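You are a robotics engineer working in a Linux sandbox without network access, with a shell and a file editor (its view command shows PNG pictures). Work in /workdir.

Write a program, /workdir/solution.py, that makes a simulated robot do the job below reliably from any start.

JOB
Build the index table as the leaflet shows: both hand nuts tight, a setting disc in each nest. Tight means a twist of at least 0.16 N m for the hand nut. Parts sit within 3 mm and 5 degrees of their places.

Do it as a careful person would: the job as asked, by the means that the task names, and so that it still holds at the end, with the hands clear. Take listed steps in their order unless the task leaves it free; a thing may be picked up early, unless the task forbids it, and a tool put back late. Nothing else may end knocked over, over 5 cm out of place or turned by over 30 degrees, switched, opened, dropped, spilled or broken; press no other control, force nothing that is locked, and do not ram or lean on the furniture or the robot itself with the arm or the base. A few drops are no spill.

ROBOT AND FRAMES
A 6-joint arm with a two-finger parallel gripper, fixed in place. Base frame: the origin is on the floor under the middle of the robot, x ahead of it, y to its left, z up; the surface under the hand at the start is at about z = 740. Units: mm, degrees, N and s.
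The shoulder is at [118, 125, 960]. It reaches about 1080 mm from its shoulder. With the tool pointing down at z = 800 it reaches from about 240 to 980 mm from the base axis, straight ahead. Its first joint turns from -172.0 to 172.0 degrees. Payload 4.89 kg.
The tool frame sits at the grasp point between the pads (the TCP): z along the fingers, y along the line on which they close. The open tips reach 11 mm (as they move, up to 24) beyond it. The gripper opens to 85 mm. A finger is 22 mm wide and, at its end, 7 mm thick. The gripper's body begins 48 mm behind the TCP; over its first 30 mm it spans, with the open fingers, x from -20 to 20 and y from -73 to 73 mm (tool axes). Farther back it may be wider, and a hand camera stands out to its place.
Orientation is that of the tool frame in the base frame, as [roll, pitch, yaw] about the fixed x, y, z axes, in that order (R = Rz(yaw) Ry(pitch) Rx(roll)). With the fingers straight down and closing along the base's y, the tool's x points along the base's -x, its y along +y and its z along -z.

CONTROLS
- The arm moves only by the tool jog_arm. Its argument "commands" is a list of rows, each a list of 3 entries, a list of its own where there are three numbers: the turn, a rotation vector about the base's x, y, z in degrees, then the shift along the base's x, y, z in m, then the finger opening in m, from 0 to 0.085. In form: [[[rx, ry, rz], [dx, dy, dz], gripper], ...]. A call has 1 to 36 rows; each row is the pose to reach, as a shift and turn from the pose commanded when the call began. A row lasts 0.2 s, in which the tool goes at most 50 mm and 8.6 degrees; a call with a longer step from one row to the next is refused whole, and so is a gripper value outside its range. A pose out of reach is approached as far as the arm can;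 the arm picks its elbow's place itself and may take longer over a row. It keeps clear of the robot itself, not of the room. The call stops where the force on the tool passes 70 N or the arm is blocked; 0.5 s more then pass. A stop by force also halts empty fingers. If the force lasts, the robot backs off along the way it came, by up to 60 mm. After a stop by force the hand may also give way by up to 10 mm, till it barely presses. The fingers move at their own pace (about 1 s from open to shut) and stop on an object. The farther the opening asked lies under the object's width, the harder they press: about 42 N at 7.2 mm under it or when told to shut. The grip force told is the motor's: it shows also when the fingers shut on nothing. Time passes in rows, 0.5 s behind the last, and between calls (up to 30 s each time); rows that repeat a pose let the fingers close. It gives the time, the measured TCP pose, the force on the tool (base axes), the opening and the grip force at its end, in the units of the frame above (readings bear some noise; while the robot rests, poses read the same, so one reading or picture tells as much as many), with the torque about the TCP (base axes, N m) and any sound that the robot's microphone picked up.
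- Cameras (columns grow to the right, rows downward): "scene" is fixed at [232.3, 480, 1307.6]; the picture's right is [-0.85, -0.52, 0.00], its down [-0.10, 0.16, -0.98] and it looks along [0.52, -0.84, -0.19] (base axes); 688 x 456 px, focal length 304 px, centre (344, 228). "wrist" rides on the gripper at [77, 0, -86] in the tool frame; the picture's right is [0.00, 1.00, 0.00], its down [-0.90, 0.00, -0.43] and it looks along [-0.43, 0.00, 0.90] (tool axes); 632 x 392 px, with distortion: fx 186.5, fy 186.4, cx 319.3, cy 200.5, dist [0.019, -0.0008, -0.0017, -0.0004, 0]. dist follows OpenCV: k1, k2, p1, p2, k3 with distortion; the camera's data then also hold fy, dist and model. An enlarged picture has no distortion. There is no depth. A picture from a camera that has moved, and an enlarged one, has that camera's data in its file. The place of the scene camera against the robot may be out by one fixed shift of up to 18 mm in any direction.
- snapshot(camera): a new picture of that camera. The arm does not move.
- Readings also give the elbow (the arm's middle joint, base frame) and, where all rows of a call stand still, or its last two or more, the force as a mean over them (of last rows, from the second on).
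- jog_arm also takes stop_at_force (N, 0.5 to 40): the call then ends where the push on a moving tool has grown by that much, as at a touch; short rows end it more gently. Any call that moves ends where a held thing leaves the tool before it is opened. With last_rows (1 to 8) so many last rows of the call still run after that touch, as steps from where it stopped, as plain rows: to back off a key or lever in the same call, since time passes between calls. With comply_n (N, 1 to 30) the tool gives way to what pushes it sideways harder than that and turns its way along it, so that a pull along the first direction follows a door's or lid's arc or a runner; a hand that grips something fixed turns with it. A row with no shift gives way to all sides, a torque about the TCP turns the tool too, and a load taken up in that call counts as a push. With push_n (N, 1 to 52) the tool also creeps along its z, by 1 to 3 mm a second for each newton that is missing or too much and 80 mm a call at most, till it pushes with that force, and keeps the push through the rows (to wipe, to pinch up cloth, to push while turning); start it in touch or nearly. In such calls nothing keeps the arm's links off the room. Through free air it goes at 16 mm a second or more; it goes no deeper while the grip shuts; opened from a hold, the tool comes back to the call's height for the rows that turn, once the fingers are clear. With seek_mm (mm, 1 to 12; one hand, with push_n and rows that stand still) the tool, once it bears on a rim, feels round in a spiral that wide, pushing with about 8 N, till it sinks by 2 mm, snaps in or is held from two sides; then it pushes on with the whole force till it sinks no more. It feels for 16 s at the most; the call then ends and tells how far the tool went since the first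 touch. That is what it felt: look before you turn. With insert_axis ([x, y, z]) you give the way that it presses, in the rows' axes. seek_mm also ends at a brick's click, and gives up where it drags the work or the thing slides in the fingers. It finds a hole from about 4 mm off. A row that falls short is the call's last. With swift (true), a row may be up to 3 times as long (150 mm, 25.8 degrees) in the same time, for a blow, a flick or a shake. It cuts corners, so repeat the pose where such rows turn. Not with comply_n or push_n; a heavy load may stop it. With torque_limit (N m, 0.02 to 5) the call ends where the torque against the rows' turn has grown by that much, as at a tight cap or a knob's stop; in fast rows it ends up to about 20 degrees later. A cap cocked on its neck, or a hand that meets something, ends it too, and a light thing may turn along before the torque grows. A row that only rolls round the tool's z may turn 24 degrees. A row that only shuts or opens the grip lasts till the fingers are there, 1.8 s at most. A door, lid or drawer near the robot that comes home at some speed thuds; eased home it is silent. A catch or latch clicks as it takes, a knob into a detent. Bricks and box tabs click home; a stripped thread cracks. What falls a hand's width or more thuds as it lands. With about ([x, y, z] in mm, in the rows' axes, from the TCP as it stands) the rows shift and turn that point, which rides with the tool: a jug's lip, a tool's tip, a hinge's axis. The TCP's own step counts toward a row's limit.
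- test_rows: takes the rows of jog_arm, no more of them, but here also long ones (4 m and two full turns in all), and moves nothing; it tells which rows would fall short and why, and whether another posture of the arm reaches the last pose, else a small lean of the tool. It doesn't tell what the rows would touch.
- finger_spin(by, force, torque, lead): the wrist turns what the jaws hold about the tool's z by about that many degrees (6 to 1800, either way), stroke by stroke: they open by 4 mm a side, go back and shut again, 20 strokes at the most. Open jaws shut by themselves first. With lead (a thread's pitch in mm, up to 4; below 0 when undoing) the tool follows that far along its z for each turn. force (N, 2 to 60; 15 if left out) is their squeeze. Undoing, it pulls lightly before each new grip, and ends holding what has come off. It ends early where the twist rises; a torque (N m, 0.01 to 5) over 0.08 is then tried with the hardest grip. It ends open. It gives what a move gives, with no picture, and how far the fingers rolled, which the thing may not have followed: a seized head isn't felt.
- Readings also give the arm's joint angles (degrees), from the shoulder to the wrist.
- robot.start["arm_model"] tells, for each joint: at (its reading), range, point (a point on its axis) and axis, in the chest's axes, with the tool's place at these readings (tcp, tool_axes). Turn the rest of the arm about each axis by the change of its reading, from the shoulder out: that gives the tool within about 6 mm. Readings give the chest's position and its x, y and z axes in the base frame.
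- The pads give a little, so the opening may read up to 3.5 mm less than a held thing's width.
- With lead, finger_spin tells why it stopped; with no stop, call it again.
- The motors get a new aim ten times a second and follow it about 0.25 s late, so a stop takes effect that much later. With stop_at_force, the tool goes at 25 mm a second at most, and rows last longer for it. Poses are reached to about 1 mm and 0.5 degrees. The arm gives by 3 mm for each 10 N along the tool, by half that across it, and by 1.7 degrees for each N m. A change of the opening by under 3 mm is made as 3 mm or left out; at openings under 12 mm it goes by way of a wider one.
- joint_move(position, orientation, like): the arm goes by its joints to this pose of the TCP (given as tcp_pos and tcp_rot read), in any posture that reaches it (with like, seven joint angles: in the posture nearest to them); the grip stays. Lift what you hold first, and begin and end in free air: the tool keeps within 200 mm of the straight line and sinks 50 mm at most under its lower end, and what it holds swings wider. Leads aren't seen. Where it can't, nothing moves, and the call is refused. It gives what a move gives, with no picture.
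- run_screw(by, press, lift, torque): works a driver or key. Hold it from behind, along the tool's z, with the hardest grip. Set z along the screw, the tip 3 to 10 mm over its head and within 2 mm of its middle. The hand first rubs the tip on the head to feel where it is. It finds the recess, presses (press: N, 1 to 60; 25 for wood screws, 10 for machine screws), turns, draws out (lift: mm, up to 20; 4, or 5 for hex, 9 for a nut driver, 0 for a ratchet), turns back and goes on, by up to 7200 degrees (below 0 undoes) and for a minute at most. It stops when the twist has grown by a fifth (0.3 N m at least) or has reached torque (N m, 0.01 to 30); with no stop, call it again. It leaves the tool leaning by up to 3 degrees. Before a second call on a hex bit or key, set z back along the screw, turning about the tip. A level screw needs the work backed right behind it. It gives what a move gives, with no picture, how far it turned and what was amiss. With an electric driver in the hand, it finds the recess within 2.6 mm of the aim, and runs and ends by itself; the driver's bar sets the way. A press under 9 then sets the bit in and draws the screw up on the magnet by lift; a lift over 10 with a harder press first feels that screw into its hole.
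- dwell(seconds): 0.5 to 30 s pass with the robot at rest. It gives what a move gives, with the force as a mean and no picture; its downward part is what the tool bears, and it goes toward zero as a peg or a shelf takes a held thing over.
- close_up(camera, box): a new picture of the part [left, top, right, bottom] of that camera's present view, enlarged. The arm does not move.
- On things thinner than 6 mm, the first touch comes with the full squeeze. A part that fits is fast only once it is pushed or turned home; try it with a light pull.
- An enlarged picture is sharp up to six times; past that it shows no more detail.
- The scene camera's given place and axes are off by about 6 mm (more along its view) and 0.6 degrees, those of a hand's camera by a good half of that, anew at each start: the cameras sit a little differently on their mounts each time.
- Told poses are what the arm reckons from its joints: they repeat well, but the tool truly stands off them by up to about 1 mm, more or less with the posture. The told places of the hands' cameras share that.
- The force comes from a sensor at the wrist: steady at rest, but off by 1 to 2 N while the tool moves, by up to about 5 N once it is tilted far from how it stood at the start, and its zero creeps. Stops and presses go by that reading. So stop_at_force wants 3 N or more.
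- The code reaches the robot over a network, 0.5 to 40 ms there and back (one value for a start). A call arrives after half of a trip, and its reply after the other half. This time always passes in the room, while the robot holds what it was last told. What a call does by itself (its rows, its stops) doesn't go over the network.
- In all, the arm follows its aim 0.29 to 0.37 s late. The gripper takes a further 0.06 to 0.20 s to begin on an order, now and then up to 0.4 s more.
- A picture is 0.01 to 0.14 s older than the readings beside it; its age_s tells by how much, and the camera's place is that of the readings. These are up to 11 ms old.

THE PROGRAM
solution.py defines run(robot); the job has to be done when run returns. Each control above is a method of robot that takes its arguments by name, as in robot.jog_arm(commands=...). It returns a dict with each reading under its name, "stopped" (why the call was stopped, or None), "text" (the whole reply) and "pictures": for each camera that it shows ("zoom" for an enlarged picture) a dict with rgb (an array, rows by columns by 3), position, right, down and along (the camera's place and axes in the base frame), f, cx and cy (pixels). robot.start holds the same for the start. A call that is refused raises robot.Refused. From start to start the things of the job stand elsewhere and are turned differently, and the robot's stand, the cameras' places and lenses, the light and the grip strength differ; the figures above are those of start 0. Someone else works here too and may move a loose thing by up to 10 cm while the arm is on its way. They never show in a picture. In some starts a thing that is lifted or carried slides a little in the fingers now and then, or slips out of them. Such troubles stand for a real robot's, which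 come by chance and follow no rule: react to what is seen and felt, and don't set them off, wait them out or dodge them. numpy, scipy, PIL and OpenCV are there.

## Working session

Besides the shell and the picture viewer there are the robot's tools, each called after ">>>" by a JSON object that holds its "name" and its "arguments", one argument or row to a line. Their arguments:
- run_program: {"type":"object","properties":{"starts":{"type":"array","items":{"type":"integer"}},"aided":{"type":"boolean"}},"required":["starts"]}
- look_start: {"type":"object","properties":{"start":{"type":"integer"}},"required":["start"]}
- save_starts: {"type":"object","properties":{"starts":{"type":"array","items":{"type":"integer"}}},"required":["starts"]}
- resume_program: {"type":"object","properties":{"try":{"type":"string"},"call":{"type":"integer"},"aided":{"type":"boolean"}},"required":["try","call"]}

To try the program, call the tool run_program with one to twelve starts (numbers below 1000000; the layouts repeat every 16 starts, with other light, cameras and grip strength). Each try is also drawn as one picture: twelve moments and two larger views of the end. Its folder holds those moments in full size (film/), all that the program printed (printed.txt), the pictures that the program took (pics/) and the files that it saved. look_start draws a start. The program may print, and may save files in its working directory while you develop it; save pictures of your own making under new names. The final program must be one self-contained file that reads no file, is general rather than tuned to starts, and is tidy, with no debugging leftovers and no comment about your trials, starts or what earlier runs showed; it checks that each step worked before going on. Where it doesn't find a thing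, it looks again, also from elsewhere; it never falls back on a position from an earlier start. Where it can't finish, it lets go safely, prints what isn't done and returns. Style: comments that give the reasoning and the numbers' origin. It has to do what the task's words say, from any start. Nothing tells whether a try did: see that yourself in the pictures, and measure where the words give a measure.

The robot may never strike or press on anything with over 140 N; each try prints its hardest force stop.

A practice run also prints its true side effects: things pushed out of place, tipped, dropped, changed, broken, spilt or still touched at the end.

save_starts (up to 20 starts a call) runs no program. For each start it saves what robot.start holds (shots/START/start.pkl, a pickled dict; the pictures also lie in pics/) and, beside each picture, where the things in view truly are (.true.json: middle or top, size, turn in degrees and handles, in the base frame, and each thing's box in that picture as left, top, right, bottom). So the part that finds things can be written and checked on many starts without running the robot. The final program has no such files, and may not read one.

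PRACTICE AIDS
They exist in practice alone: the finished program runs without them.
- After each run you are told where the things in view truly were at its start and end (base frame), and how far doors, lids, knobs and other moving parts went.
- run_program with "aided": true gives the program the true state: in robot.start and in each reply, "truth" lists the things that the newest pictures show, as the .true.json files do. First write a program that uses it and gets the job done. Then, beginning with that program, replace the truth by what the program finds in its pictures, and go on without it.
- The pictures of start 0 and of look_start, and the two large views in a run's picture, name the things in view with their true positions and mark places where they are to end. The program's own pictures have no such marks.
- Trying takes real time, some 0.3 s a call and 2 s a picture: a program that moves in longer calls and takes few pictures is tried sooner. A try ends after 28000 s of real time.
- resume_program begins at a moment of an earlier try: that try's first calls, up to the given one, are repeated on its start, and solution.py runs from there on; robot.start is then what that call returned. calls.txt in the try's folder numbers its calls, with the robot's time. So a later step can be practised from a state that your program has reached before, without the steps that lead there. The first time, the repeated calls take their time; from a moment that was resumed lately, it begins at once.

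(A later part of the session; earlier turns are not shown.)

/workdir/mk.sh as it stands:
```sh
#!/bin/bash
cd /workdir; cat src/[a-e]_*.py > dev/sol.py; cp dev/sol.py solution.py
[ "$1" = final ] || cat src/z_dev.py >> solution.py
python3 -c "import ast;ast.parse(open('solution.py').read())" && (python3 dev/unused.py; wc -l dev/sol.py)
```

```bash
cd /workdir && sed -n 231,460p src/d_bench.py
```

```text
        relief, cloud = np.zeros(CELLS.shape[:2], np.float32), self.cloud()
        np.maximum.at(relief, cell_of(cloud), cloud[:, 2] - self.table)
        middle, shifts, yaws = np.r_[place[:2], self.table], grid(reach, 2.5), np.arange(0, kind.period, 12)
        shifts[:, 2] = cv2.dilate(relief, np.ones((3, 3)))[cell_of(middle + shifts)]
        # Two arcs are easily mimicked by other things' edges, so the colour counts here already.
        scores = np.array([sum(view.match(*thing.edges(), shifts, 2.5, ()) for view in views)
                           - 8 * colour_miss(views, thing, table_tint, (), shifts)
                           for thing in (Thing(kind, level(middle, yaw)) for yaw in yaws)])
        best = [(scores[:, k].argmax(), k) for k in peaks(scores.max(0), shifts, reach // 12, 10)]
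        for direction, k in {*best, *enumerate(scores.argmax(1))}:
            yield kind, level(middle + shifts[k], yaws[direction])

    def leaning_guesses(self, views, kind, middle):
        """The best poses of a part at several tilts.  It may lean on the bed; a nut rests on its boss at 49 degrees."""
        shifts = (grid(12.5, 2.5) + np.arange(-7.5, 8, 2.5)[:, None, None] * UP).reshape(-1, 3)
        for angle in (16, 27, 38, 49):
            found = []
            for slant, yaw in product(angle * heading(np.arange(0, 360, 20)), range(0, kind.period or 1, 15)):
                thing = Thing(kind, np.r_[0, 0, 0, yaw, slant[:2]])
                thing.pose[:3] = middle - thing.middle
                scores = sum(view.match(*thing.edges(), shifts, 2.5, ()) for view in views)
                found.append((scores.max(), thing.pose + level(shifts[scores.argmax()])))
            for _, pose in sorted(found, key=lambda f: -f[0])[:3]:
                yield kind, pose

    def rocked_guesses(self, views, wheel):
        """A wheel's bore shows however it leans, so other tilts are tried about that."""
        top = wheel.kind.height * UP
        for slant in grid(24, 8):
            thing = Thing(wheel.kind, np.r_[0, 0, 0, wheel.pose[3], slant[:2]])
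            thing.pose[:3] = wheel.at(top) - thing.at(top)
            yield wheel.kind, search(views[1], wheel.kind, thing.pose, 2.4, 1.2)

    def sightings(self, views, guesses, table_tint):
        """Fits the guesses to pictures from several sides.  Returns scores and things, the best first."""
        solids, found = self.solids(), []
        for (kind, guess), slant in product(guesses, (0, 15)):
            spread = [5, 5, 5, 5 * bool(kind.period), slant, slant]
            thing = Thing(kind, fit(views, kind, guess, spread, (3, 3, 2, 2, 1.2, 0.8, 0.8), solids)[0])
            # Seen edge on, a face fits any straight line.
            sights = np.array([view.eye - thing.middle for view in views])
            faced = (sights @ attitude(thing.pose)[:, 2] > 0.6 * np.linalg.norm(sights, axis=1)).any()
            if faced and self.possible(thing):
                # The views disagree by about half a mm, so each judges the edges with that much play.
                shares = [fit([view], kind, thing.pose, [0.5, 0.5, 0, 0, 0, 0], (0.6, 0.35), solids)[1]
                          for view in views]
                score = sum(shares) / max(2, np.count_nonzero(shares))
                score -= 8 * colour_miss(views, thing, table_tint, solids)
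                # A tilt, or the few edges of a side or underside, may settle on wrong ones, so these must fit better.
                score -= 0.1 * bool(tilt(thing.pose)) + 0.1 * bool(kind.turned)
                found.append((score - 0.2 * (self.doubted(thing) or self.floating(thing)), thing))
        return sorted(found, key=lambda f: -f[0])

    def leads(self, views, table_tint, kind, place, seat):
        """The likeliest spots for a part within 140 mm of a place: two for an upright one, two for one on its side."""
        ways = [[*self.upright_guesses(views, kind, place, 140, 10), *self.upright_guesses(views, kind, seat, 0, 1)]]
        if kind.on_side:
            ways.append(self.fallen_guesses(views, kind.on_side, place, 140, table_tint))
        best = [f for guesses in ways for f in distinct(self.sightings(views, guesses, table_tint))[:2]]
        return [thing.middle for score, thing in sorted(best, key=lambda f: -f[0]) if score > 0.15]

    def identify(self, views, table_tint, kind, spot):
        """The best score and sighting of a part close to a spot, however it lies."""
        guesses = list(self.upright_guesses(views, kind, spot, 15, 3))
        if kind.on_side:
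            guesses += self.fallen_guesses(views, kind.on_side, spot, 15, table_tint)
        found = self.sightings(views, guesses, table_tint)
        if found and not kind.on_side:
            found += self.sightings(views, self.rocked_guesses(views, found[0][1]), table_tint)
        elif kind.on_side and not (found and found[0][0] > SURE):
            # A leaning part fits none of these well, but it lies at the spot or at the best of them.
            for _, thing in distinct([(1, Thing(kind, level(spot - kind.height / 2 * UP))), *found[:1]]):
                for way_up in filter(None, (kind, kind.reverse)):
                    found += self.sightings(views, self.leaning_guesses(views, way_up, thing.middle), table_tint)
        return max(found, key=lambda f: f[0], default=(0, None))

    def hunt(self, kind, places, seat, least):
        """Looks closely at the strays, and at whatever resembles a missing part round some places."""
        def spots():
            for stray in sorted(self.strays, key=lambda s: apart(s, places[0]))[:4]:
                yield stray + (self.table + 14) * UP
            for k, place in enumerate(places):
                if all(apart(place, other) > 40 for other in places[:k]):
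                    yield from self.leads(*self.look_round(np.r_[place[:2], self.table + 40], 140), kind, place, seat)

        examined = []
        for spot in spots():
            if all(np.linalg.norm(spot - other) > 10 for other in examined):
                examined.append(spot)
                score, thing = self.identify(*self.look_round(spot, kind.radius + 30), kind, spot)
                if score > least:
                    thing.pose[2] = max(thing.pose[2], self.table)
                    self.loose.append(thing)
                    self.map_table()
                if not self.missing(kind):
                    return

    # ---- keeping track

    def begin(self):
        """Finds the bed and all parts; one that isn't found would be an unknown obstacle, too."""
        views, calibrated = [], False
        for attempt in range(3):
            try:
                views += self.overview(attempt)
                if not calibrated:
                    self.bed = self.find_bed(views)
                    calibrated = self.bed and self.calibrate(views)
            except Setback as setback:
                print(f"looking round: {setback}")
            if calibrated:
                self.take_stock(views)
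                if not any(map(self.missing, PARTS)):
                    break
        if not calibrated:
            raise GiveUp("the bed plate wasn't found")

    def look_again(self, kind, last_seen, seat):
        """Looks round afresh, until all parts of a kind are accounted for."""
        for attempt in range(3):
            views = self.overview(attempt)
            self.track_bed(views)
            self.take_stock(views)
            if self.missing(kind):
                # A part close against the bed doesn't show as a stray, so later rounds take in its ends and sides.
                places = [[last_seen, seat], *([self.bed.at(way * side) for way in (1, -1)]
                                               for side in np.array([[150, 0, 0], [0, 90, 0]]))][attempt]
                self.hunt(kind, places, seat, FOUND - 0.03 * attempt)      # clutter scores up to 0.33
            if not self.missing(kind):
                return

    def free_spot(self, thing, space):
        """The nearest bare spot where a part can be gripped from straight above, with `space` round it if it can be."""
        taken = ~cv2.morphologyEx(np.uint8(self.bare), cv2.MORPH_CLOSE, np.ones((5, 5))).astype(bool)
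        taken[cell_of(self.cloud(but=thing))] = True
        margin = np.minimum(depth_within(~taken), self.room - 30) - thing.kind.radius
        # Upright, the hand reaches 900 mm from the first joint with room to hover.
        usable = (margin > 10) & (np.abs(apart(CELLS, SHOULDER) - 665) < 215)
        if not usable.any():
            raise GiveUp(f"no free spot for the {thing.kind.name}")
        cost = apart(CELLS, thing.pose) + 10 * np.maximum(0, space - margin)
        return CELLS[usable][cost[usable].argmin()] + self.table * UP

    # ---- moving about

    def leeway(self, middles, radii):
        """How far some balls keep from the unknown things, whose height isn't known either."""
        return (self.room[cell_of(middles)] - radii).min()

    def clearances(self, hand, opening, cloud):
        """How far the hand keeps from the unknown things and from the known ones."""
        middles, radii = hand.balls(opening)
        cloud = cloud[apart(cloud, hand.tcp) < 320]
        above = np.maximum(0, middles[:, None, 2] - cloud[:, 2])
        gaps = np.hypot(apart(middles[:, None], cloud), above).min(1, initial=1000) - radii
        return self.leeway(middles, radii), gaps.min()

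    def vantage(self, hand):
        """A pose to look from, drawn towards the robot as far as its reach and the unknown things demand."""
        for _ in range(12):
            hand = hand.within_reach()
            if hand.reachable() and self.leeway(*hand.balls(85)) > 10:
                break
            hand = hand.moved(-15 * heading(bearing(hand.tcp)))
        return hand.within_reach()

    def rise(self):
        """Straight up till the fingers are above all parts."""
        hand = self.arm.hand
        if hand.tcp[2] < self.table + 170:
            self.arm.move(hand.moved((self.table + 170 - hand.tcp[2]) * UP).within_reach(), rest=0)

    def travel(self, goal, grip=None, floor=55.0):
        """Goes to a pose round the unknown things and just over the known ones, at least `floor` over the table."""
        start, opening = self.arm.hand, self.arm.width if grip else max(self.arm.width, self.arm.opening)
        total, tipping = start.turn_to(goal), goal.lean - start.lean

        def route(detour=0, slant=0, turning=(0, 1)):
            """Stages of a path that bulges towards the robot.  The hand may do its turning on a part of it."""
            bulge = -detour * heading(bearing(start.tcp + goal.tcp) + slant)
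            n = max((apart(start.tcp, goal.tcp) + 2 * detour) / 20, np.hypot(total, tipping) / 7.6 / np.ptp(turning))
            way = np.linspace(0, 1, int(n) + 2)
            return [Hand(start.tcp + t * (goal.tcp - start.tcp) + 4 * t * (1 - t) * bulge,
                         start.yaw + s * total, start.lean + s * tipping)
                    for t, s in zip(way, np.interp(way, turning, (0, 1)))]

        def outline(hand):
            """Middles, radii and lowest heights of all that moves."""
            middles, radii = hand.balls(opening)
            lows = middles[:, 2] - radii
            if not grip:
                return middles, radii, lows
            foot = grip.foot(hand)
            return np.vstack([middles, foot]), np.r_[radii, grip.thing.kind.radius], np.r_[lows, foot[2]]

        def squeeze(hands):
            """How much a route lacks of 20 mm from the unknown things; less will do near ends that have less."""
            gaps = np.array([self.leeway(*outline(hand)[:2]) for hand in hands])
            tcps = np.array([hand.tcp for hand in hands])
            wanted = np.minimum(*(gaps[end] + 0.1 * apart(tcps, tcps[end]) for end in (0, -1)))
            return (np.minimum(wanted, 20) - gaps).max(initial=0)

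        def cost(hands):
            return len(hands) + 3 * squeeze(hands) + 1000 * any(abs(h.posture()[2]) > 171 for h in hands[1:-1])

        hands = route()
        if squeeze(hands) > 0:
            ways = product((0, 40, 80, 130, 200), (0, -50, 50), ((0, 1), (0, 0.6), (0.4, 1)))
            hands = min((route(*way) for way in ways), key=cost)
        cloud, heights = self.cloud(but=grip and grip.thing), []
        for hand in hands:
            middles, radii, lows = outline(hand)
            near = cloud[apart(cloud, hand.tcp) < 320]
            under = np.where(apart(middles[:, None], near) < radii[:, None] + 25, near[:, 2] + 12, 0)
            heights.append(hand.tcp[2] + (under.max(1, initial=self.table + floor) - lows).max())
        heights[0], heights[-1] = max(heights[0], start.tcp[2]), max(heights[-1], goal.tcp[2])
        # Ramps of 30 mm a stage, since the arm cuts corners.  It doesn't dip between two high stretches.
        stage = np.arange(len(hands))
        heights = (np.array(heights) - 30 * np.abs(stage[:, None] - stage)).max(1)
        heights = np.minimum(np.maximum.accumulate(heights), np.maximum.accumulate(heights[::-1])[::-1])
        hands = [h.moved((z - h.tcp[2]) * UP).within_reach() for h, z in zip(hands, heights)]
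        if abs(total) < 3.8 * len(hands) and not grip:
            hands = hands[:-1:2] + hands[-1:]
        if not self.arm.follow([*hands, goal._replace(yaw=start.yaw + total)], rest=2):
            raise Setback("the arm was stopped on its way")
        if np.linalg.norm(self.arm.force) > 12:
            raise Setback("the hand met something on its way")
```

```bash
cd /workdir && sed -n 1,330p src/e_job.py
```

```text
# ---------------------------------------------------------------------------- the steps

HOVER = 55.0          # the TCP's height over a thing's top for a close picture
PALM = 48.0           # the gripper's body begins this far behind the TCP
BACK, FORTH = -38, 54  # leans, a quarter turn apart, at which camera and gripper stay clear of the table
TIGHT = 0.225         # the 0.16 N m asked for, plus the thread's own friction and the sensor's noise

# `seat` gives the part's pose at the end; the top of what it goes onto stands `entry` higher.
Step = namedtuple("Step", "name kind seat entry")


@dataclass
class Grip:
    """How a thing lies in the hand."""
    thing: Thing
    offset: np.ndarray      # its foot in the tool frame
    spin: float             # its yaw less the hand's
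    lean: float             # the hand's lean at which it is level

    def foot(self, hand):
        return hand.tcp + hand.axes @ self.offset

    def hand_at(self, foot, yaw):
        hand = Hand(foot, yaw, self.lean)
        return hand.moved(-hand.axes @ self.offset)


def planned_grip(thing, yaw, lean):
    kind = thing.kind
    if lean == 0:
        return Grip(thing, (kind.tips + fingertip(kind.width)) * UP, thing.pose[3] - yaw, 0.0)
    # Leaning, the tips' lower corner goes deepest; the pads touch the part 6 mm along the tips from it.
    tips = (kind.tips if kind.width < kind.radius or kind is NUT else 2.5) + 6 * np.sin(np.radians(lean))
    offset = np.array([-5, 0, fingertip(kind.width)]) - tips * Hand(None, yaw, lean).axes[2]
    return Grip(thing, offset, thing.pose[3] - yaw, lean)


def fallen(thing):
    """Whether a part has to be turned in the hand.  A small one rights itself from a slight lean."""
    return bool(thing.kind.turned) or tilt(thing.pose) > (12 if thing.kind.on_side else 3)


def sits(kind, pose, seat):
    """Whether a measured pose is that of the seat, within what the task allows.  The driver is aimed later."""
    turned = abs(wrap(pose[3] - seat[3], kind.period)) if kind.period > 45 else 0
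    return (apart(pose, seat) < 1.8 and abs(pose[2] - seat[2]) < 2.5 and tilt(pose) < 3
            and turned < (15 if kind is DRIVER else 3.5))


def jaws(kind, play):
    return min(85.0, kind.width + play)


class Job:
    def __init__(self, robot):
        self.arm = Arm(robot)
        self.bench = Bench(self.arm)
        self.grip = None
        self.done = {}          # the part of each step that has been done
        self.shunned = []       # hand poses in which the present part couldn't be gripped

    def built(self, kind):
        return next(t for t in self.bench.built if t.kind is kind)

    def look_at(self, thing, margin):
        kind = thing.kind
        return self.arm.look_at(thing.at(0.6 * kind.height * UP), max(kind.radius, kind.height / 2 + 10) + margin)

    def held(self):
        """The held thing, with its pose as the arm's reading and the grip tell it."""
        grip, axes = self.grip, self.arm.axes
        turned = axes @ Hand(None, -grip.spin, grip.lean).axes.T
        yaw = bearing(turned[:, 0])
        grip.thing.pose = np.r_[self.arm.tcp + axes @ grip.offset, yaw, turn_of(turned @ turn(-yaw * UP))[:2]]
        return grip.thing

    def note_grip(self, thing, pose):
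        axes = self.arm.axes
        lean = np.degrees(np.arcsin(attitude(pose)[:, 2] @ axes[:, 0]))
        offset = (pose[:3] - self.arm.tcp) @ axes * [1, 0, 1]       # the fingers centre it
        self.grip = Grip(thing, offset, pose[3] - bearing(axes[:, 1]) - 90, lean)

    # ---- choosing how to hold a part

    def unease(self, hand, opening, cloud):
        """What speaks against a pose: little clearance above all, then a wound-up wrist."""
        if not hand.reachable():
            return np.inf
        gaps = self.bench.clearances(hand, opening, cloud)
        return sum(max(0, 25 - gap) + 5 * max(0, 6 - gap) for gap in gaps) + abs(hand.posture()[2]) / 40

    def dislike(self, hand):
        """Speaks against grips much like one that has failed: those whose fingers stand in the same places."""
        return sum(max(0, 40 - abs(wrap(hand.yaw - other.yaw, 180))
                       - 2 * np.degrees(np.linalg.norm((hand.axes - other.axes)[:, 2]))) for other in self.shunned)

    def placing(self, grip, seat, cloud):
        """The best hand yaw to set a part down with, and what speaks against it."""
        kind = grip.thing.kind
        period = kind.period if kind.period > 45 else 15        # nuts and round parts may sit at any yaw
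        yaws = seat[3] - grip.spin + np.arange(0, 360, period)
        hands = [grip.hand_at(seat[:3], yaw) for yaw in yaws]
        costs = np.array([self.unease(hand, jaws(kind, 12), cloud) for hand in hands])
        if kind in (DRIVER, PULLEY):        # the camera has to see the driver's nose
            costs += np.abs(wrap(yaws - seat[3])) / 10
        if kind is PULLEY:                  # the wrist needs a quarter turn in hand
            costs += [max(0, abs(hand.posture()[2]) - 110) / 2 for hand in hands]
        return yaws[costs.argmin()], costs.min()

    def choose_grip(self, thing, seat):
        """The best grip that the arm reaches, upright if it can be.  Returns the hand's yaw and the grip."""
        kind, cloud = thing.kind, self.bench.cloud(but=thing)
        # The pads lie best on two lobes of a nut.
        yaws = thing.pose[3] + 22.5 + np.arange(0, 360, 45 if kind is NUT else 7.5)
        for leans in ([0], range(10, 51, 5)):       # a steeper lean reaches further and from more sides
            options = []
            for lean, yaw in product(leans, yaws):
                grip = planned_grip(thing, yaw, lean)
                hand = grip.hand_at(thing.pose[:3], yaw)
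                if hand.moved((HOVER + 15) * UP).reachable():
                    cost = self.unease(hand, jaws(kind, 18), cloud) + self.dislike(hand)
                    cost += abs(self.arm.hand.turn_to(hand)) / 200 + lean / 2
                    if kind.period > 45 and lean == 0:
                        cost += self.placing(grip, seat, cloud)[1]
                    options.append((cost, yaw, grip))
            cost, yaw, grip = min(options, key=lambda o: o[0], default=(np.inf, 0, None))
            if cost < np.inf:
                return yaw, grip
        self.bench.refuted.append(thing)
        raise Setback(f"the {kind.name} lies out of reach")

    # ---- picking up and setting down

    def sight(self, thing, reach, yaws=None):
        """Measures a loose part from where the hand is, and sees which way up it lies."""
        view, solids = self.look_at(thing, reach + 5), self.bench.solids(but=thing)
        pose, share = locate(view, thing.kind, thing.pose, reach, yaws, solids)
        kind, other = thing.kind, thing.kind.reverse
        if other:
            other_pose, other_share = locate(view, other, thing.pose, reach, yaws, solids)
            if other_share > max(share + 0.1, SURE):
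                kind, pose, share = other, other_pose, other_share
        if share < FOUND:
            self.bench.refuted.append(thing)
            raise Setback(f"the {kind.name} isn't where it was")
        thing.kind, thing.pose = kind, pose

    def reach_for(self, hand):
        if not self.arm.feel(hand, 7):
            self.shunned.append(hand)
            raise Setback("the fingers met something on the way down")

    def grasp(self, width):
        arm = self.arm
        arm.set_opening(0.0)
        if abs(arm.width - width) > 3.5:
            self.shunned.append(arm.hand)
            raise Setback("the grip failed")
        arm.holding = width

    def pick(self, thing, seat):
        arm, bench, kind = self.arm, self.bench, thing.kind
        yaw, grip = self.choose_grip(thing, seat)
        hand = grip.hand_at(thing.pose[:3], yaw)
        arm.opening = 85.0 if bench.leeway(*hand.balls(85)) > 20 else jaws(kind, 18)      # wide jaws hide less
        bench.travel(hand.moved((thing.pose[2] + kind.height + HOVER - hand.tcp[2]) * UP), floor=40)
        self.sight(thing, 15)
        if thing.kind is not kind:
            self.stand_up(thing)
            raise Setback(f"the {kind.name} lay upside down")
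        pose = thing.pose
        if kind.period:
            yaw += wrap(pose[3] - grip.spin - yaw, kind.period)
        hand = grip.hand_at(pose[:3], yaw)
        arm.opening = jaws(kind, 18)
        arm.move(hand.moved((kind.height - kind.tips + 12) * UP), step=15, rest=2)
        self.reach_for(hand)
        thing.pose, share = locate(self.look_at(thing, 8), kind, pose, 4, [0], bench.solids(but=thing))
        if share < FOUND or apart(pose, thing.pose) > 3:
            self.shunned.append(hand)
            raise Setback(f"the {kind.name} isn't between the fingers")
        self.grasp(kind.width)
        self.note_grip(thing, thing.pose)

    def turning_grips(self, thing):
        """The ways to grip a fallen part: the hand, the width, and the part's kind and grip when it is set down."""
        kind, after = thing.kind, thing.kind.turned or thing.kind
        if after is kind:       # leaning; a wheel's hub can only be gripped along its axis
            spin, angle = bearing(attitude(thing.pose)[:, 2]) - thing.pose[3], tilt(thing.pose)
            ways = [(spin + half, way * first, way * (first - angle)) for half, way in ((0, -1), (180, 1))
                    for first in (np.arange(angle, -1, -6) if kind.on_side else [angle])]
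        elif after.turned:      # upside down
            ways = [(spin, BACK, FORTH) for spin in np.arange(22.5, 360, 45)]
        else:
            ways = [(spin + half, *leans) for spin in range(0, 360, kind.period)
                    for half, leans in ((0, (BACK, FORTH)), (180, (FORTH, BACK)))]
            # Where neither is within reach, it is taken by its faces and first laid elsewhere.
            ways += [(spin, lean, lean) for spin in (90, 270) for lean in (0, 25, 50)]
        for spin, lean, last in ways:
            then, width = (kind, after.height) if lean == last else (after, kind.width)
            # The pads meet a small part at its middle, near their corner that is lowest while the part is flat.
            over = 0 if after.on_side or after.turned else kind.tips + 3 - kind.height / 2
            pad = np.array([-5 * np.sign(lean if after.turned else last), 0, fingertip(width) - 3 + over])
            hand = Hand(thing.middle, thing.pose[3] + spin, lean)
            tcp = hand.tcp - hand.axes @ pad
            corner = min((tcp + hand.axes @ [x, 0, fingertip(width)])[2] for x in (-11, 11))
            tcp[2] += max(0, self.bench.table + 2.5 - corner)
            foot = (hand.tcp - tcp) @ hand.axes - then.height / 2 * hand._replace(lean=last).axes[2]
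            if min(lean, last) >= BACK:
                yield hand._replace(tcp=tcp), width, then, Grip(thing, foot, -spin * (then is kind), last)

    def best_turn(self, thing, cloud):
        """What speaks against the best of the turning grips, and that grip."""
        return min(((self.unease(hand, width + 16, cloud) + self.unease(hand.moved(45 * UP), width + 16, cloud)
                     + self.dislike(hand) + 100 * (hand.lean == grip.lean) + abs(hand.lean + grip.lean) / 5,
                     hand, width, then, grip)
                    for hand, width, then, grip in self.turning_grips(thing)), key=lambda o: o[0])

    def turn_over(self, thing):
        """The hand takes a fallen part leaning one way, and sets it down leaning the other."""
        arm = self.arm
        cost, hand, width, then, grip = self.best_turn(thing, self.bench.cloud(but=thing))
        if cost == np.inf:
            raise Setback(f"the {then.name} lies out of reach")
        arm.opening = width + 16
        self.bench.travel(hand.moved(45 * UP))
        self.reach_for(hand)
        self.grasp(width)
        thing.kind, self.grip = then, grip
        arm.move(hand.moved(45 * UP))
        self.set_down(space=100)
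        arm.move(arm.hand.moved(45 * UP), step=15)

    def stand_up(self, thing):
        """Stands a part up if it has fallen over, by a quarter turn at a time."""
        for _ in range(5):
            if fallen(thing):
                # Seen along its axis, a part on its side shows its place best.
                top = thing.pose[3] if thing.kind.turned else bearing(attitude(thing.pose)[:, 2])
                hand = Hand(thing.pose[:3] + (thing.kind.height + HOVER) * UP, top, 0.0)
                self.arm.opening = 85.0
                self.bench.travel(self.bench.vantage(hand.moved(yaw=180 * (abs(hand.posture()[2]) > 150))), floor=60)
                self.sight(thing, 20, np.arange(-24, 25, 3))
            if not fallen(thing):
                return
            self.turn_over(thing)
        raise Setback(f"the {thing.kind.name} couldn't be stood up")

    def carry(self, foot, yaw):
        floor = 10 + max(t.kind.height for t in self.bench.loose)     # any of them may have been moved into the way
        self.bench.travel(self.grip.hand_at(foot, yaw), self.grip, floor)

    def withdraw(self, step):
        """Draws the held part straight up if it is on its post or peg.  Returns whether it came free."""
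        seat, pose = step.seat(), self.held().pose
        rise = seat[2] + step.entry + 5 - pose[2]
        return apart(pose, seat) > 8 or rise < 1 or self.arm.feel(self.arm.hand.moved(rise * UP), 15)

    def take(self, thing, step):
        self.pick(thing, step.seat())
        if not self.withdraw(step):
            raise Setback(f"the {step.kind.name} is stuck on its post")

    def release(self):
        thing, self.grip = self.held(), None
        self.arm.set_opening(jaws(thing.kind, 12))
        return thing

    def set_down(self, space=40):
        """Sets the held part on the table, where it can be gripped again."""
        arm, bench, grip, kind = self.arm, self.bench, self.grip, self.grip.thing.kind
        grip.lean = np.clip(grip.lean, BACK, FORTH)
        cloud = bench.cloud(but=grip.thing)

        def cost(yaw):
            hand = grip.hand_at(spot, yaw)
            ahead = self.best_turn(Thing(kind, level(spot, yaw + grip.spin)), cloud)[0] if kind.turned else 0
            return self.unease(hand, jaws(kind, 12), cloud) + abs(arm.hand.turn_to(hand)) / 10 + min(ahead, 200)

        for _ in range(4):
            spot = bench.free_spot(self.held(), space)
            yaw = min(arm.hand.yaw + np.arange(-180, 180, 15), key=cost)
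            self.carry(spot + (DRIVER.height + 5) * UP, yaw)
            arm.feel(grip.hand_at(spot - 3 * UP, yaw), 5)
            if self.held().pose[2] < spot[2] + 6:
                break
            bench.bare[apart(CELLS, spot) < 70] = False       # something has been moved there
        thing = self.release()
        thing.pose = level(np.r_[thing.pose[:2], spot[2]], thing.pose[3])

    def put_right(self, thing, step):
        """Brings a part that has fallen over, or onto something else, upright onto the table."""
        self.stand_up(thing)
        if tilt(thing.pose) > 3 or (thing.pose[2] > self.bench.table + 3 and apart(thing.pose, step.seat()) > 3):
            self.take(thing, step)
            self.set_down()

    # ---- putting on

    def check_work(self):
        """Measures the bed anew, as tightening a nut or someone else may have moved it."""
        work, hiding = self.bench.assembly(self.bench.bed), self.held().solids()
        view = self.arm.look_at(work.at(30 * UP), 150)
        seen = view.sees(work.edges()[0], [*hiding, *work.solids()])
        if seen.sum() < 30:       # a held wheel can hide nearly all of it
            return
        visible = Kind("assembly", [], work.kind.solids, [work.kind.edges[seen]], period=360)
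        pose, share = fit([view], visible, work.pose, [3, 3, 0, 1, 0, 0], (3, 2, 1.2, 0.8, 0.8), hiding)
        if share < 0.3:
            raise Setback("the bed isn't where it was")
        # One picture is good to about 1 mm, so a shift as small as that is only partly believed.
        belief = 1.0 if apart(pose, work.pose) > 2 else 0.35 * (seen.sum() > 100)
        self.bench.update(self.bench.bed, work.pose + belief * (pose - work.pose))

    def check_grip(self):
        """Measures the held part, which may have slid in the fingers."""
        thing = self.held()
        kind, view, yaws = thing.kind, self.look_at(thing, 12), np.arange(-14, 15, 2)
        pose, share = locate(view, kind, thing.pose, 4, yaws)
        free, _ = refine([view], kind, pose)
        # One picture tells the height less well than the grip did, so only a clear change is believed.
        askew = False
        if share < 0.55 or apart(pose, thing.pose) > 1.5 or abs(free[2] - pose[2]) > 1.3 or tilt(free - pose) > 1.5:
            tries = [locate(view, kind, thing.pose + level(drop * UP), 10, yaws) for drop in np.arange(-12, 5, 1.5)]
            pose, share = max((refine([view], kind, pose) for pose, _ in tries), key=lambda f: f[1])
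            askew = tilt(pose - thing.pose) > 2.5
            pose, share = locate(view, kind, np.r_[pose[:4], thing.pose[4:]], 1, [0])
        if askew or share < FOUND + 0.1:
            raise Setback(f"the {kind.name} lies askew in the fingers")
        self.note_grip(thing, pose)
```

```bash
cd /workdir && sed -n 331,640p src/e_job.py; cat src/z_dev.py
```

```text
    def lower(self, height):
        """Lowers the held part to 2.5 mm under a height, or until it bears, giving way sideways to the post.
        Returns how far above that height its foot is."""
        self.arm.feel(self.arm.hand.moved((height - 2.5 - self.held().pose[2]) * UP), 7, comply_n=2.5)
        return self.held().pose[2] - height

    def thread_on(self, seat, entry, yaw, rest):
        """Lowers the held part to `rest` over its seat, and returns how far above the seat it came to bear.
        Where it catches on a rim, a post's tip or its shoulder, the hand feels round for the way in."""
        arm = self.arm
        arm.move(self.grip.hand_at(seat[:3] + (entry + 3) * UP, yaw), step=15)
        gap = self.lower(seat[2] + rest) + rest
        for _ in range(4):
            if gap < min(entry - 2, 12):        # squares, the lock disc and threads stop a part 7 to 10 mm short
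                return gap
            arm.send([arm.hand] * 3, push_n=6, seek_mm=5)
            gap = self.held().pose[2] - seat[2]
        raise Setback(f"the {self.grip.thing.kind.name} didn't go on")

    def rock_home(self, seat, yaw, gap, step):
        """Tries yaws to either side until a wheel drops past the lock disc or over the square."""
        arm, off = self.arm, 0
        for k in (0, 1, -1, 2, -2, 3, -3, 4, -4):
            if gap < 3:
                break
            off = k * step
            arm.move(arm.hand.moved(2 * UP)._replace(yaw=yaw + off), rest=0)
            gap = self.lower(seat[2])
        if gap >= 3:
            raise Setback(f"the {self.grip.thing.kind.name} didn't go home")
        if off:
            arm.roll(-off, 0.4, torque_limit=0.15)

    def key_pulley(self, seat, gap):
        """The pulley's square socket can't be seen, so it is turned under a light push until it drops."""
        arm, rocks = self.arm, 0
        way = 1 if arm.hand.posture()[2] > 0 else -1
        for _ in range(32):
            if gap < 2.5:
                return
            arm.roll(7.5 * way, 1.3, push_n=4)
            before, gap = gap, self.held().pose[2] - seat[2]
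            # On the square's lead-in the pulley takes the driver along, so there it is rocked instead.
            rocks = 4 if gap < before - 1.2 else max(0, rocks - 1)
            if rocks:
                way = -way
            if abs(arm.hand.posture()[2]) > 160:
                way = 1 if arm.hand.posture()[2] > 0 else -1
        raise Setback("the pulley didn't drop onto its square")

    def driver_error(self):
        """How far the driver's pin points beside the stripe, or None if it isn't seen."""
        bench, driver = self.bench, self.built(DRIVER)
        view, solids = self.arm.look_at(driver.at(np.array([15, 0, 15])), 80), bench.solids(but=driver)
        pose, _ = locate(view, DRIVER, driver.pose, 0, None, solids)
        pose, share = fit([view], DRIVER, pose, [1, 1, 2, 3, 1, 1], (1.5, 1, 0.6, 0.6), solids)
        if share < FOUND:
            return None
        driver.pose[3] = pose[3]
        return wrap(pose[3] - bench.bed.pose[3])

    def aim_driver(self):
        """Turns the driver by the held pulley; the square's play swallows the first two or three degrees.
        One grip is good for 25 degrees, after which a finger would meet the dial."""
        arm, turned = self.arm, 0.0
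        for _ in range(7):
            self.held()
            error, twist = self.driver_error() or 0.0, arm.hand.posture()[2]
            angle = np.clip(-error, max(twist - 168, -25 - turned), min(twist + 168, 25 - turned))
            if abs(angle) < 1.2:
                return
            arm.follow([arm.hand.moved(yaw=angle)], turn_step=3)
            turned += angle

    def true_driver(self):
        """The driver turns freely on its post, so a nut or a finger may have dragged it off the stripe."""
        arm, bench, pulley = self.arm, self.bench, self.built(PULLEY)
        foot = pulley.pose[:3].copy()
        grip = planned_grip(pulley, pulley.pose[3], 0)
        yaw, _ = self.placing(grip, level(foot, bench.bed.pose[3]), bench.cloud(but=pulley))
        for attempt in range(10):
            try:
                arm.opening = jaws(PULLEY, 16)
                bench.travel(grip.hand_at(foot + (60 + 10 * (attempt % 4)) * UP, yaw))
                error = self.driver_error()
                if error is not None and abs(error) < 2.2:
                    return
                if error is not None:
                    self.reach_for(grip.hand_at(foot, yaw))
                    self.grasp(PULLEY.width)
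                    self.grip = grip
                    self.aim_driver()
            except Setback as setback:
                print(f"turning the driver: {setback}")
            self.grip, pulley.pose = None, level(foot)
            arm.set_opening(jaws(PULLEY, 12))
        print("The driver's pin wasn't seen to point to the stripe.")

    def tighten(self, seat):
        """Runs the nut down in strokes of whole lobes, so that each new grip finds the lobes as they were."""
        arm, zero, axis = self.arm, 0.02, self.arm.hand.tcp[:2]
        arm.holding = None
        for _ in range(16):
            # A torque stop comes a row late, so the last turns are slow.
            speed = 23 if self.held().pose[2] - seat[2] > 3 else 11.5
            ran = arm.roll(-45 * ((165 - arm.hand.posture()[2]) // 45), speed, push_n=4, torque_limit=0.1)
            if not ran and self.pull_tight(zero):
                if self.held().pose[2] - seat[2] > 4:
                    raise GiveUp("the nut binds before it is home")
                return
            height = max(arm.tcp[2], seat[2] + self.grip.offset[2])
            arm.set_opening(jaws(NUT, 13))
            arm.roll(45 * ((165 + arm.hand.posture()[2]) // 45), 23)
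            arm.move(arm.hand._replace(tcp=np.r_[axis, height]), rest=0)
            zero += (arm.reading["wrist_torque"][2] - zero) / 3
            arm.set_opening(0.0)
            if abs(arm.width - NUT.width) > 3.5:
                raise Setback("the nut came off its post")
        raise Setback("the nut doesn't get tight")

    def pull_tight(self, zero):
        """Turns on in small steps, as far as the wrist goes, until two readings in a row show the twist."""
        arm, last = self.arm, 0.0
        for _ in range(20):
            if arm.hand.posture()[2] > 169:
                break
            arm.follow([arm.hand.moved(yaw=-1.5 if last > TIGHT else -3)], rest=2)
            twist = arm.reading["wrist_torque"][2] - zero
            if min(twist, last) > TIGHT:
                return True
            last = twist
        return False

    def viewpoint(self, kind, seat):
        """Over a seat, and clear of the posts."""
        return np.r_[seat[:2], max(seat[2] + kind.height + HOVER, self.bench.table + STAR_POST[2] + 40)]

    def inspect(self, thing, seat):
        """Looks at a part that has been let go of; it has to lie on its seat."""
        arm, bench, kind = self.arm, self.bench, thing.kind
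        arm.move(arm.hand.moved((self.viewpoint(kind, seat) - arm.hand.tcp) * UP), step=25, rest=0)
        arm.opening = 85.0
        arm.follow([arm.hand], rest=2)
        thing.pose = seat.copy()
        view, solids = self.look_at(thing, 10), bench.solids(but=thing)
        pose, share = locate(view, kind, seat, 5, None if kind is NUT else np.arange(-12, 13, 1.5), solids)
        pose, share = max((pose, share), refine([view], kind, pose, solids), key=lambda f: f[1])
        if share < FOUND or not sits(kind, pose, seat):
            raise Setback(f"the {kind.name} doesn't sit right")
        thing.pose[3] = pose[3]

    def recheck(self):
        """Looks again at the parts that nothing holds down, as a fall or a finger may have dislodged one.
        Returns whether all are in place; if one isn't, its step counts as not done."""
        bench = self.bench
        for step, thing in self.done.items():
            seat = step.seat()
            covered = any(apart(t.pose, seat) < 8 and t.pose[2] > seat[2] + 3 for t in bench.things())
            if covered or step.kind in (DRIVER, NUT):
                continue
            try:
                bench.travel(bench.vantage(facing(self.viewpoint(step.kind, seat), 0)))
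                self.inspect(thing, seat)
            except Setback as setback:
                print(f"{step.name}, seen again: {setback}")
                bench.built.remove(self.done.pop(step))
                return False
        return True

    def put_on(self, thing, step):
        """Takes an upright part to its seat."""
        kind = step.kind
        if kind is NUT and apart(thing.pose, step.seat()) < 3:       # it may have caught its thread
            self.pick(thing, step.seat())
        else:
            self.take(thing, step)
            if self.grip.lean > 5:       # from afar, a part is first brought to where it can be gripped upright
                self.set_down()
                self.pick(thing, step.seat())
            yaw, _ = self.placing(self.grip, step.seat(), self.bench.cloud(but=thing))
            self.carry(step.seat()[:3] + (step.entry + 14) * UP, yaw)
            self.check_work()
            self.check_grip()
            seat = step.seat()
            if kind.period > 45:
                yaw += wrap(seat[3] - self.grip.spin - yaw, kind.period)
            # The palm would meet the post before a bush is down, so the bush slides the last few mm.
            rest = max(0.0, step.entry + 5 - PALM - self.grip.offset[2])
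            gap = self.thread_on(seat, step.entry, yaw, rest)
            if kind is PULLEY:
                self.key_pulley(seat, gap)
                self.aim_driver()
            elif kind in (STAR, DIAL):
                self.rock_home(seat, yaw, gap, 0.8 if kind is STAR else 1.5)
            elif kind is not NUT and gap > rest + 3:
                raise Setback(f"the {kind.name} stuck on the way down")
        if kind is NUT:
            self.tighten(step.seat())
        self.release()
        self.inspect(thing, step.seat())

    def let_go(self, step):
        """After a setback: a held part goes back onto the table; empty fingers open and rise."""
        if self.arm.holding and self.withdraw(step):
            self.set_down()
        else:
            if self.grip:
                self.held()
            self.grip = None
            self.arm.set_opening(max(self.arm.width, jaws(step.kind, 14)))
        self.bench.rise()

    def do(self, step):
        """One step, with a fresh look round after each setback.  It is put off if an earlier one has come undone."""
        bench, kind = self.bench, step.kind
        self.shunned, thing, trouble = [], None, None
        for _ in range(12):
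            try:
                if trouble:
                    self.let_go(step)
                disturbed = trouble or bench.missing(kind)
                if disturbed:
                    bench.look_again(kind, thing.pose if thing else step.seat(), step.seat())
                # What lies on the bed is in the way of the others, so it comes first.
                thing = min((t for t in bench.loose if t.kind.name == kind.name), default=None,
                            key=lambda t: apart(t.pose, bench.bed.pose) - 1000 * (t.pose[2] > bench.table + 3))
                if not thing:
                    raise GiveUp(f"no {kind.name} was found")
                if thing.kind is kind and kind is not NUT and sits(kind, thing.pose, step.seat()):
                    thing.pose = np.r_[step.seat()[:3], thing.pose[3], 0, 0]
                else:
                    self.put_right(thing, step)
                    if disturbed and not self.recheck():
                        return
                    self.put_on(thing, step)
                bench.loose.remove(thing)
                bench.built.append(thing)
                self.done[step] = thing
                return
            except Setback as setback:
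                trouble = str(setback)
                print(f"{step.name}: {trouble}")
        raise GiveUp(trouble)

    def steps(self):
        bed = self.bench.bed

        def on_post(name, kind, post, height):
            return Step(name, kind, lambda: level(bed.at(np.r_[post[:2], height]), bed.pose[3]), post[2] - height)

        def on_peg(kind, k, height, entry):
            place = PEG_CIRCLE * heading(CORNERS[k]) + height * UP
            return Step(f"{kind.name} {k + 1}", kind, lambda: level(self.built(DIAL).at(place)), entry)

        # Each seat's height is the sum of what lies under it; the nuts bear on the posts' shoulders.
        return [on_post("tall bush", TALL_BUSH, STAR_POST, 17),
                on_post("short bush", SHORT_BUSH, DRIVER_POST, 17),
                on_post("driver wheel", DRIVER, DRIVER_POST, 27),
                on_post("star wheel", STAR, STAR_POST, 33),
                on_post("toothed pulley", PULLEY, DRIVER_POST, 58),
                on_post("hand nut on the driver post", NUT, DRIVER_POST, 78.5),
                on_post("dial plate", DIAL, STAR_POST, 57),
                on_post("hand nut on the star post", NUT, STAR_POST, 83.5),
                *[on_peg(NEST, k, 8, 8) for k in range(4)],
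                *[on_peg(DISC, k, 19.7, 4.3) for k in range(4)]]

    def give_up(self, step):
        """Leaves the hand empty and clear.  A part that can't be taken to a free spot is lowered till it bears."""
        try:
            self.let_go(step)
        except (Setback, GiveUp):
            if self.arm.holding:
                self.arm.feel(self.arm.hand.moved(-150 * UP), 5)
            self.arm.set_opening(jaws(step.kind, 14))
            self.bench.rise()

    def build(self):
        self.bench.begin()
        steps, reason = self.steps(), "parts keep coming off"
        for _ in range(2 * len(steps)):
            step = next(step for step in steps if step not in self.done)
            try:
                self.do(step)
            except GiveUp as trouble:
                reason = trouble
                break
            if step in self.done and (step.kind is NUT or step is steps[-1]):
                self.true_driver()
            if len(self.done) == len(steps) and self.recheck():
                self.bench.rise()
                print("All steps are done.")
                return
        print(f"Not done ({reason}):", ", ".join(step.name for step in steps if step not in self.done))
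        self.give_up(step)


def run(robot):
    try:
        Job(robot).build()
    except (GiveUp, Setback) as reason:
        print("Not done:", reason)


# ---- development logging
import pickle as _pk, sys as _sys, traceback as _tb
np.set_printoptions(precision=2, suppress=True, linewidth=200)
_LOG = open('dev.txt', 'w', buffering=1); _V = []; _N = [0]
def _log(*a): print(*a, file=_LOG)
_print = print
def print(*a, **k):
    _print(*a, **k)
    if 'file' not in k: _print('>>>', *a, file=_LOG)
def _who():
    f = _sys._getframe(2); n = []
    while f and len(n) < 2:
        if f.f_code.co_name not in ('follow', 'move', 'feel', 'look_at', 'enlarge', '_send', '_enl', '_loc', '<lambda>', 'locate', '<genexpr>', 'roll'): n.append(f.f_code.co_name)
        f = f.f_back
    return '<'.join(n)
_s0 = Arm.send
_R = []; _J = []
def _send(self, hands, **o):
    _N[0] += 1; _R.append((_N[0], _who(), self.width, self.opening, self.holding, [tuple(h) for h in [self.hand, *hands]]))
    try: return _s0(self, hands, **o)
    finally:
        r = self.reading; h = hands[-1]
        _log('#%d t=%.1f %s n=%d p=%s y=%.1f l=%.1f e=%s r=%s F=%s T=%s w=%.1f %s %s' % (_N[0], r['time_s'], _who(), len(hands), np.round(self.tcp, 1), wrap(h.yaw), h.lean, np.round(self.tcp - h.tcp, 1), np.round(turn_of(self.axes @ h.axes.T), 1), r['contact_force'], r['wrist_torque'], r['gripper_width'], (r['stopped'] or '')[8:60], [l[:80] for l in r['text'].split('\n') if any(w in l.lower() for w in ('sound', 'heard', 'thud', 'click', 'crack'))] or ''))
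Arm.send = _send
_e0 = Arm.enlarge
def _enl(self, box):
    _N[0] += 1; v = _e0(self, box); v.n = _N[0]; _V.append((_N[0], _who(), v.tcp, v.tool, v.opening, self.mount.copy())); _log('#%d picture %s' % (_N[0], _who())); return v
Arm.enlarge = _enl
_f0 = fit; _F = []; _H = []
def fit(views, kind, pose, spread, windows, solids=()):
    x, q = _f0(views, kind, pose, spread, windows, solids)
    c = _sys._getframe(1).f_code.co_name
    if c in ('sightings', '<listcomp>'): pass
    elif c not in ('locate', 'best_bed', 'refine'):
        _log('   fit', c, kind.name, 'q=%.2f' % q, 'x', x, 'd', x - pose); _F.append((getattr(views[-1], 'n', 0), kind.name, np.array(pose), x.copy(), q, list(solids)))
    return x, q
_l0 = locate
def locate(view, kind, pose, reach, yaws=None, solids=()):
    x, q = _l0(view, kind, pose, reach, yaws, solids)
    c = _sys._getframe(1).f_code.co_name
    if c != 'take_stock' and reach != 10:
        _log('   locate', c, kind.name, 'q=%.2f' % q, 'x', x, 'd', (x - pose)[:4]); _F.append((view.n, kind.name, np.array(pose), x.copy(), q, list(solids)))
    return x, q
_rf0 = refine
def refine(views, kind, pose, solids=()):
    x, q = _rf0(views, kind, pose, solids); c = _sys._getframe(1).f_code.co_name
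    if c != '<genexpr>': _log('   refine', c, kind.name, 'q=%.2f' % q, 'x', x, 'd', x - pose)
    return x, q
_t0 = Bench.take_stock
def _ts(self, views):
    _t0(self, views); _log('   stock missing', [k.name for k in PARTS if self.missing(k)], [(t.kind.name, *np.round(t.pose[:2]).tolist()) for t in self.loose], 'strays', [np.round(s[:2]).tolist() for s in self.strays])
    cv2.imwrite('map%d.png' % _N[0], np.dstack([np.uint8(self.bare) * 200, np.uint8(np.clip(self.room, 0, 255)), np.uint8(self.room < 0) * 255]))
Bench.take_stock = _ts
def _way(k): return 'up' if not k.turned else 'flipped' if k.turned.turned else 'side'
_h0 = Bench.identify; _I = []
def _state(self, views, kind, spot, seat, tt):
    _I.append(([v.n for v in views], kind.name, spot, seat, tt, self.table, self.bed.pose.copy(), [(t.kind.name, t.pose.copy()) for t in self.built + self.loose]))
def _hunt(self, views, tt, kind, spot):
    _state(self, views, kind, spot, None, tt); s, t = _h0(self, views, tt, kind, spot)
    _log('>>> hunt #%d at' % views[0].n, np.round(spot), 'best %.2f' % s, *((_way(t.kind), np.round(t.pose - level(self.table * UP))) if t else ()))
    return s, t
Bench.identify = _hunt
_ld0 = Bench.leads
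def _leads(self, views, tt, kind, place, seat):
    _state(self, views, kind, place, seat, tt); r = _ld0(self, views, tt, kind, place, seat)
    _log('>>> hunt #%d wide' % views[0].n, np.round(place[:2]), np.round(r).tolist())
    return r
Bench.leads = _leads
_r0 = run; _b0 = Job.build
def _peek(bench):
    arm = bench.arm
    _J.append(bearing(bench.bed.pose[:3])); b = _J[0]; bench.arm.opening = 85.0; bench.rise()
    bench.travel(Hand(750 * heading(b) + 1200 * UP, b + 25, 65.0).within_reach(), floor=330)
    arm.robot.snapshot(camera='wrist'); _N[0] += 1
    bench.travel(facing(600 * heading(b) + 1200 * UP, 90), floor=330)
_g0 = Bench.begin
def _begin(self): _g0(self); _peek(self)
Bench.begin = _begin
def _build(self):
    _b0(self); _peek(self.bench)
Job.build = _build
def run(robot):
    try: _r0(robot)
    finally: _pk.dump((_R, None), open('rows.pkl', 'wb')); _pk.dump((_V, _F), open('views.pkl', 'wb')); _pk.dump(_I, open('hunts.pkl', 'wb'))
```

```bash
cd /workdir && ./mk.sh && mkdir -p dev/src_053 && cp src/*.py dev/src_053/
```

```text
1794 dev/sol.py
```

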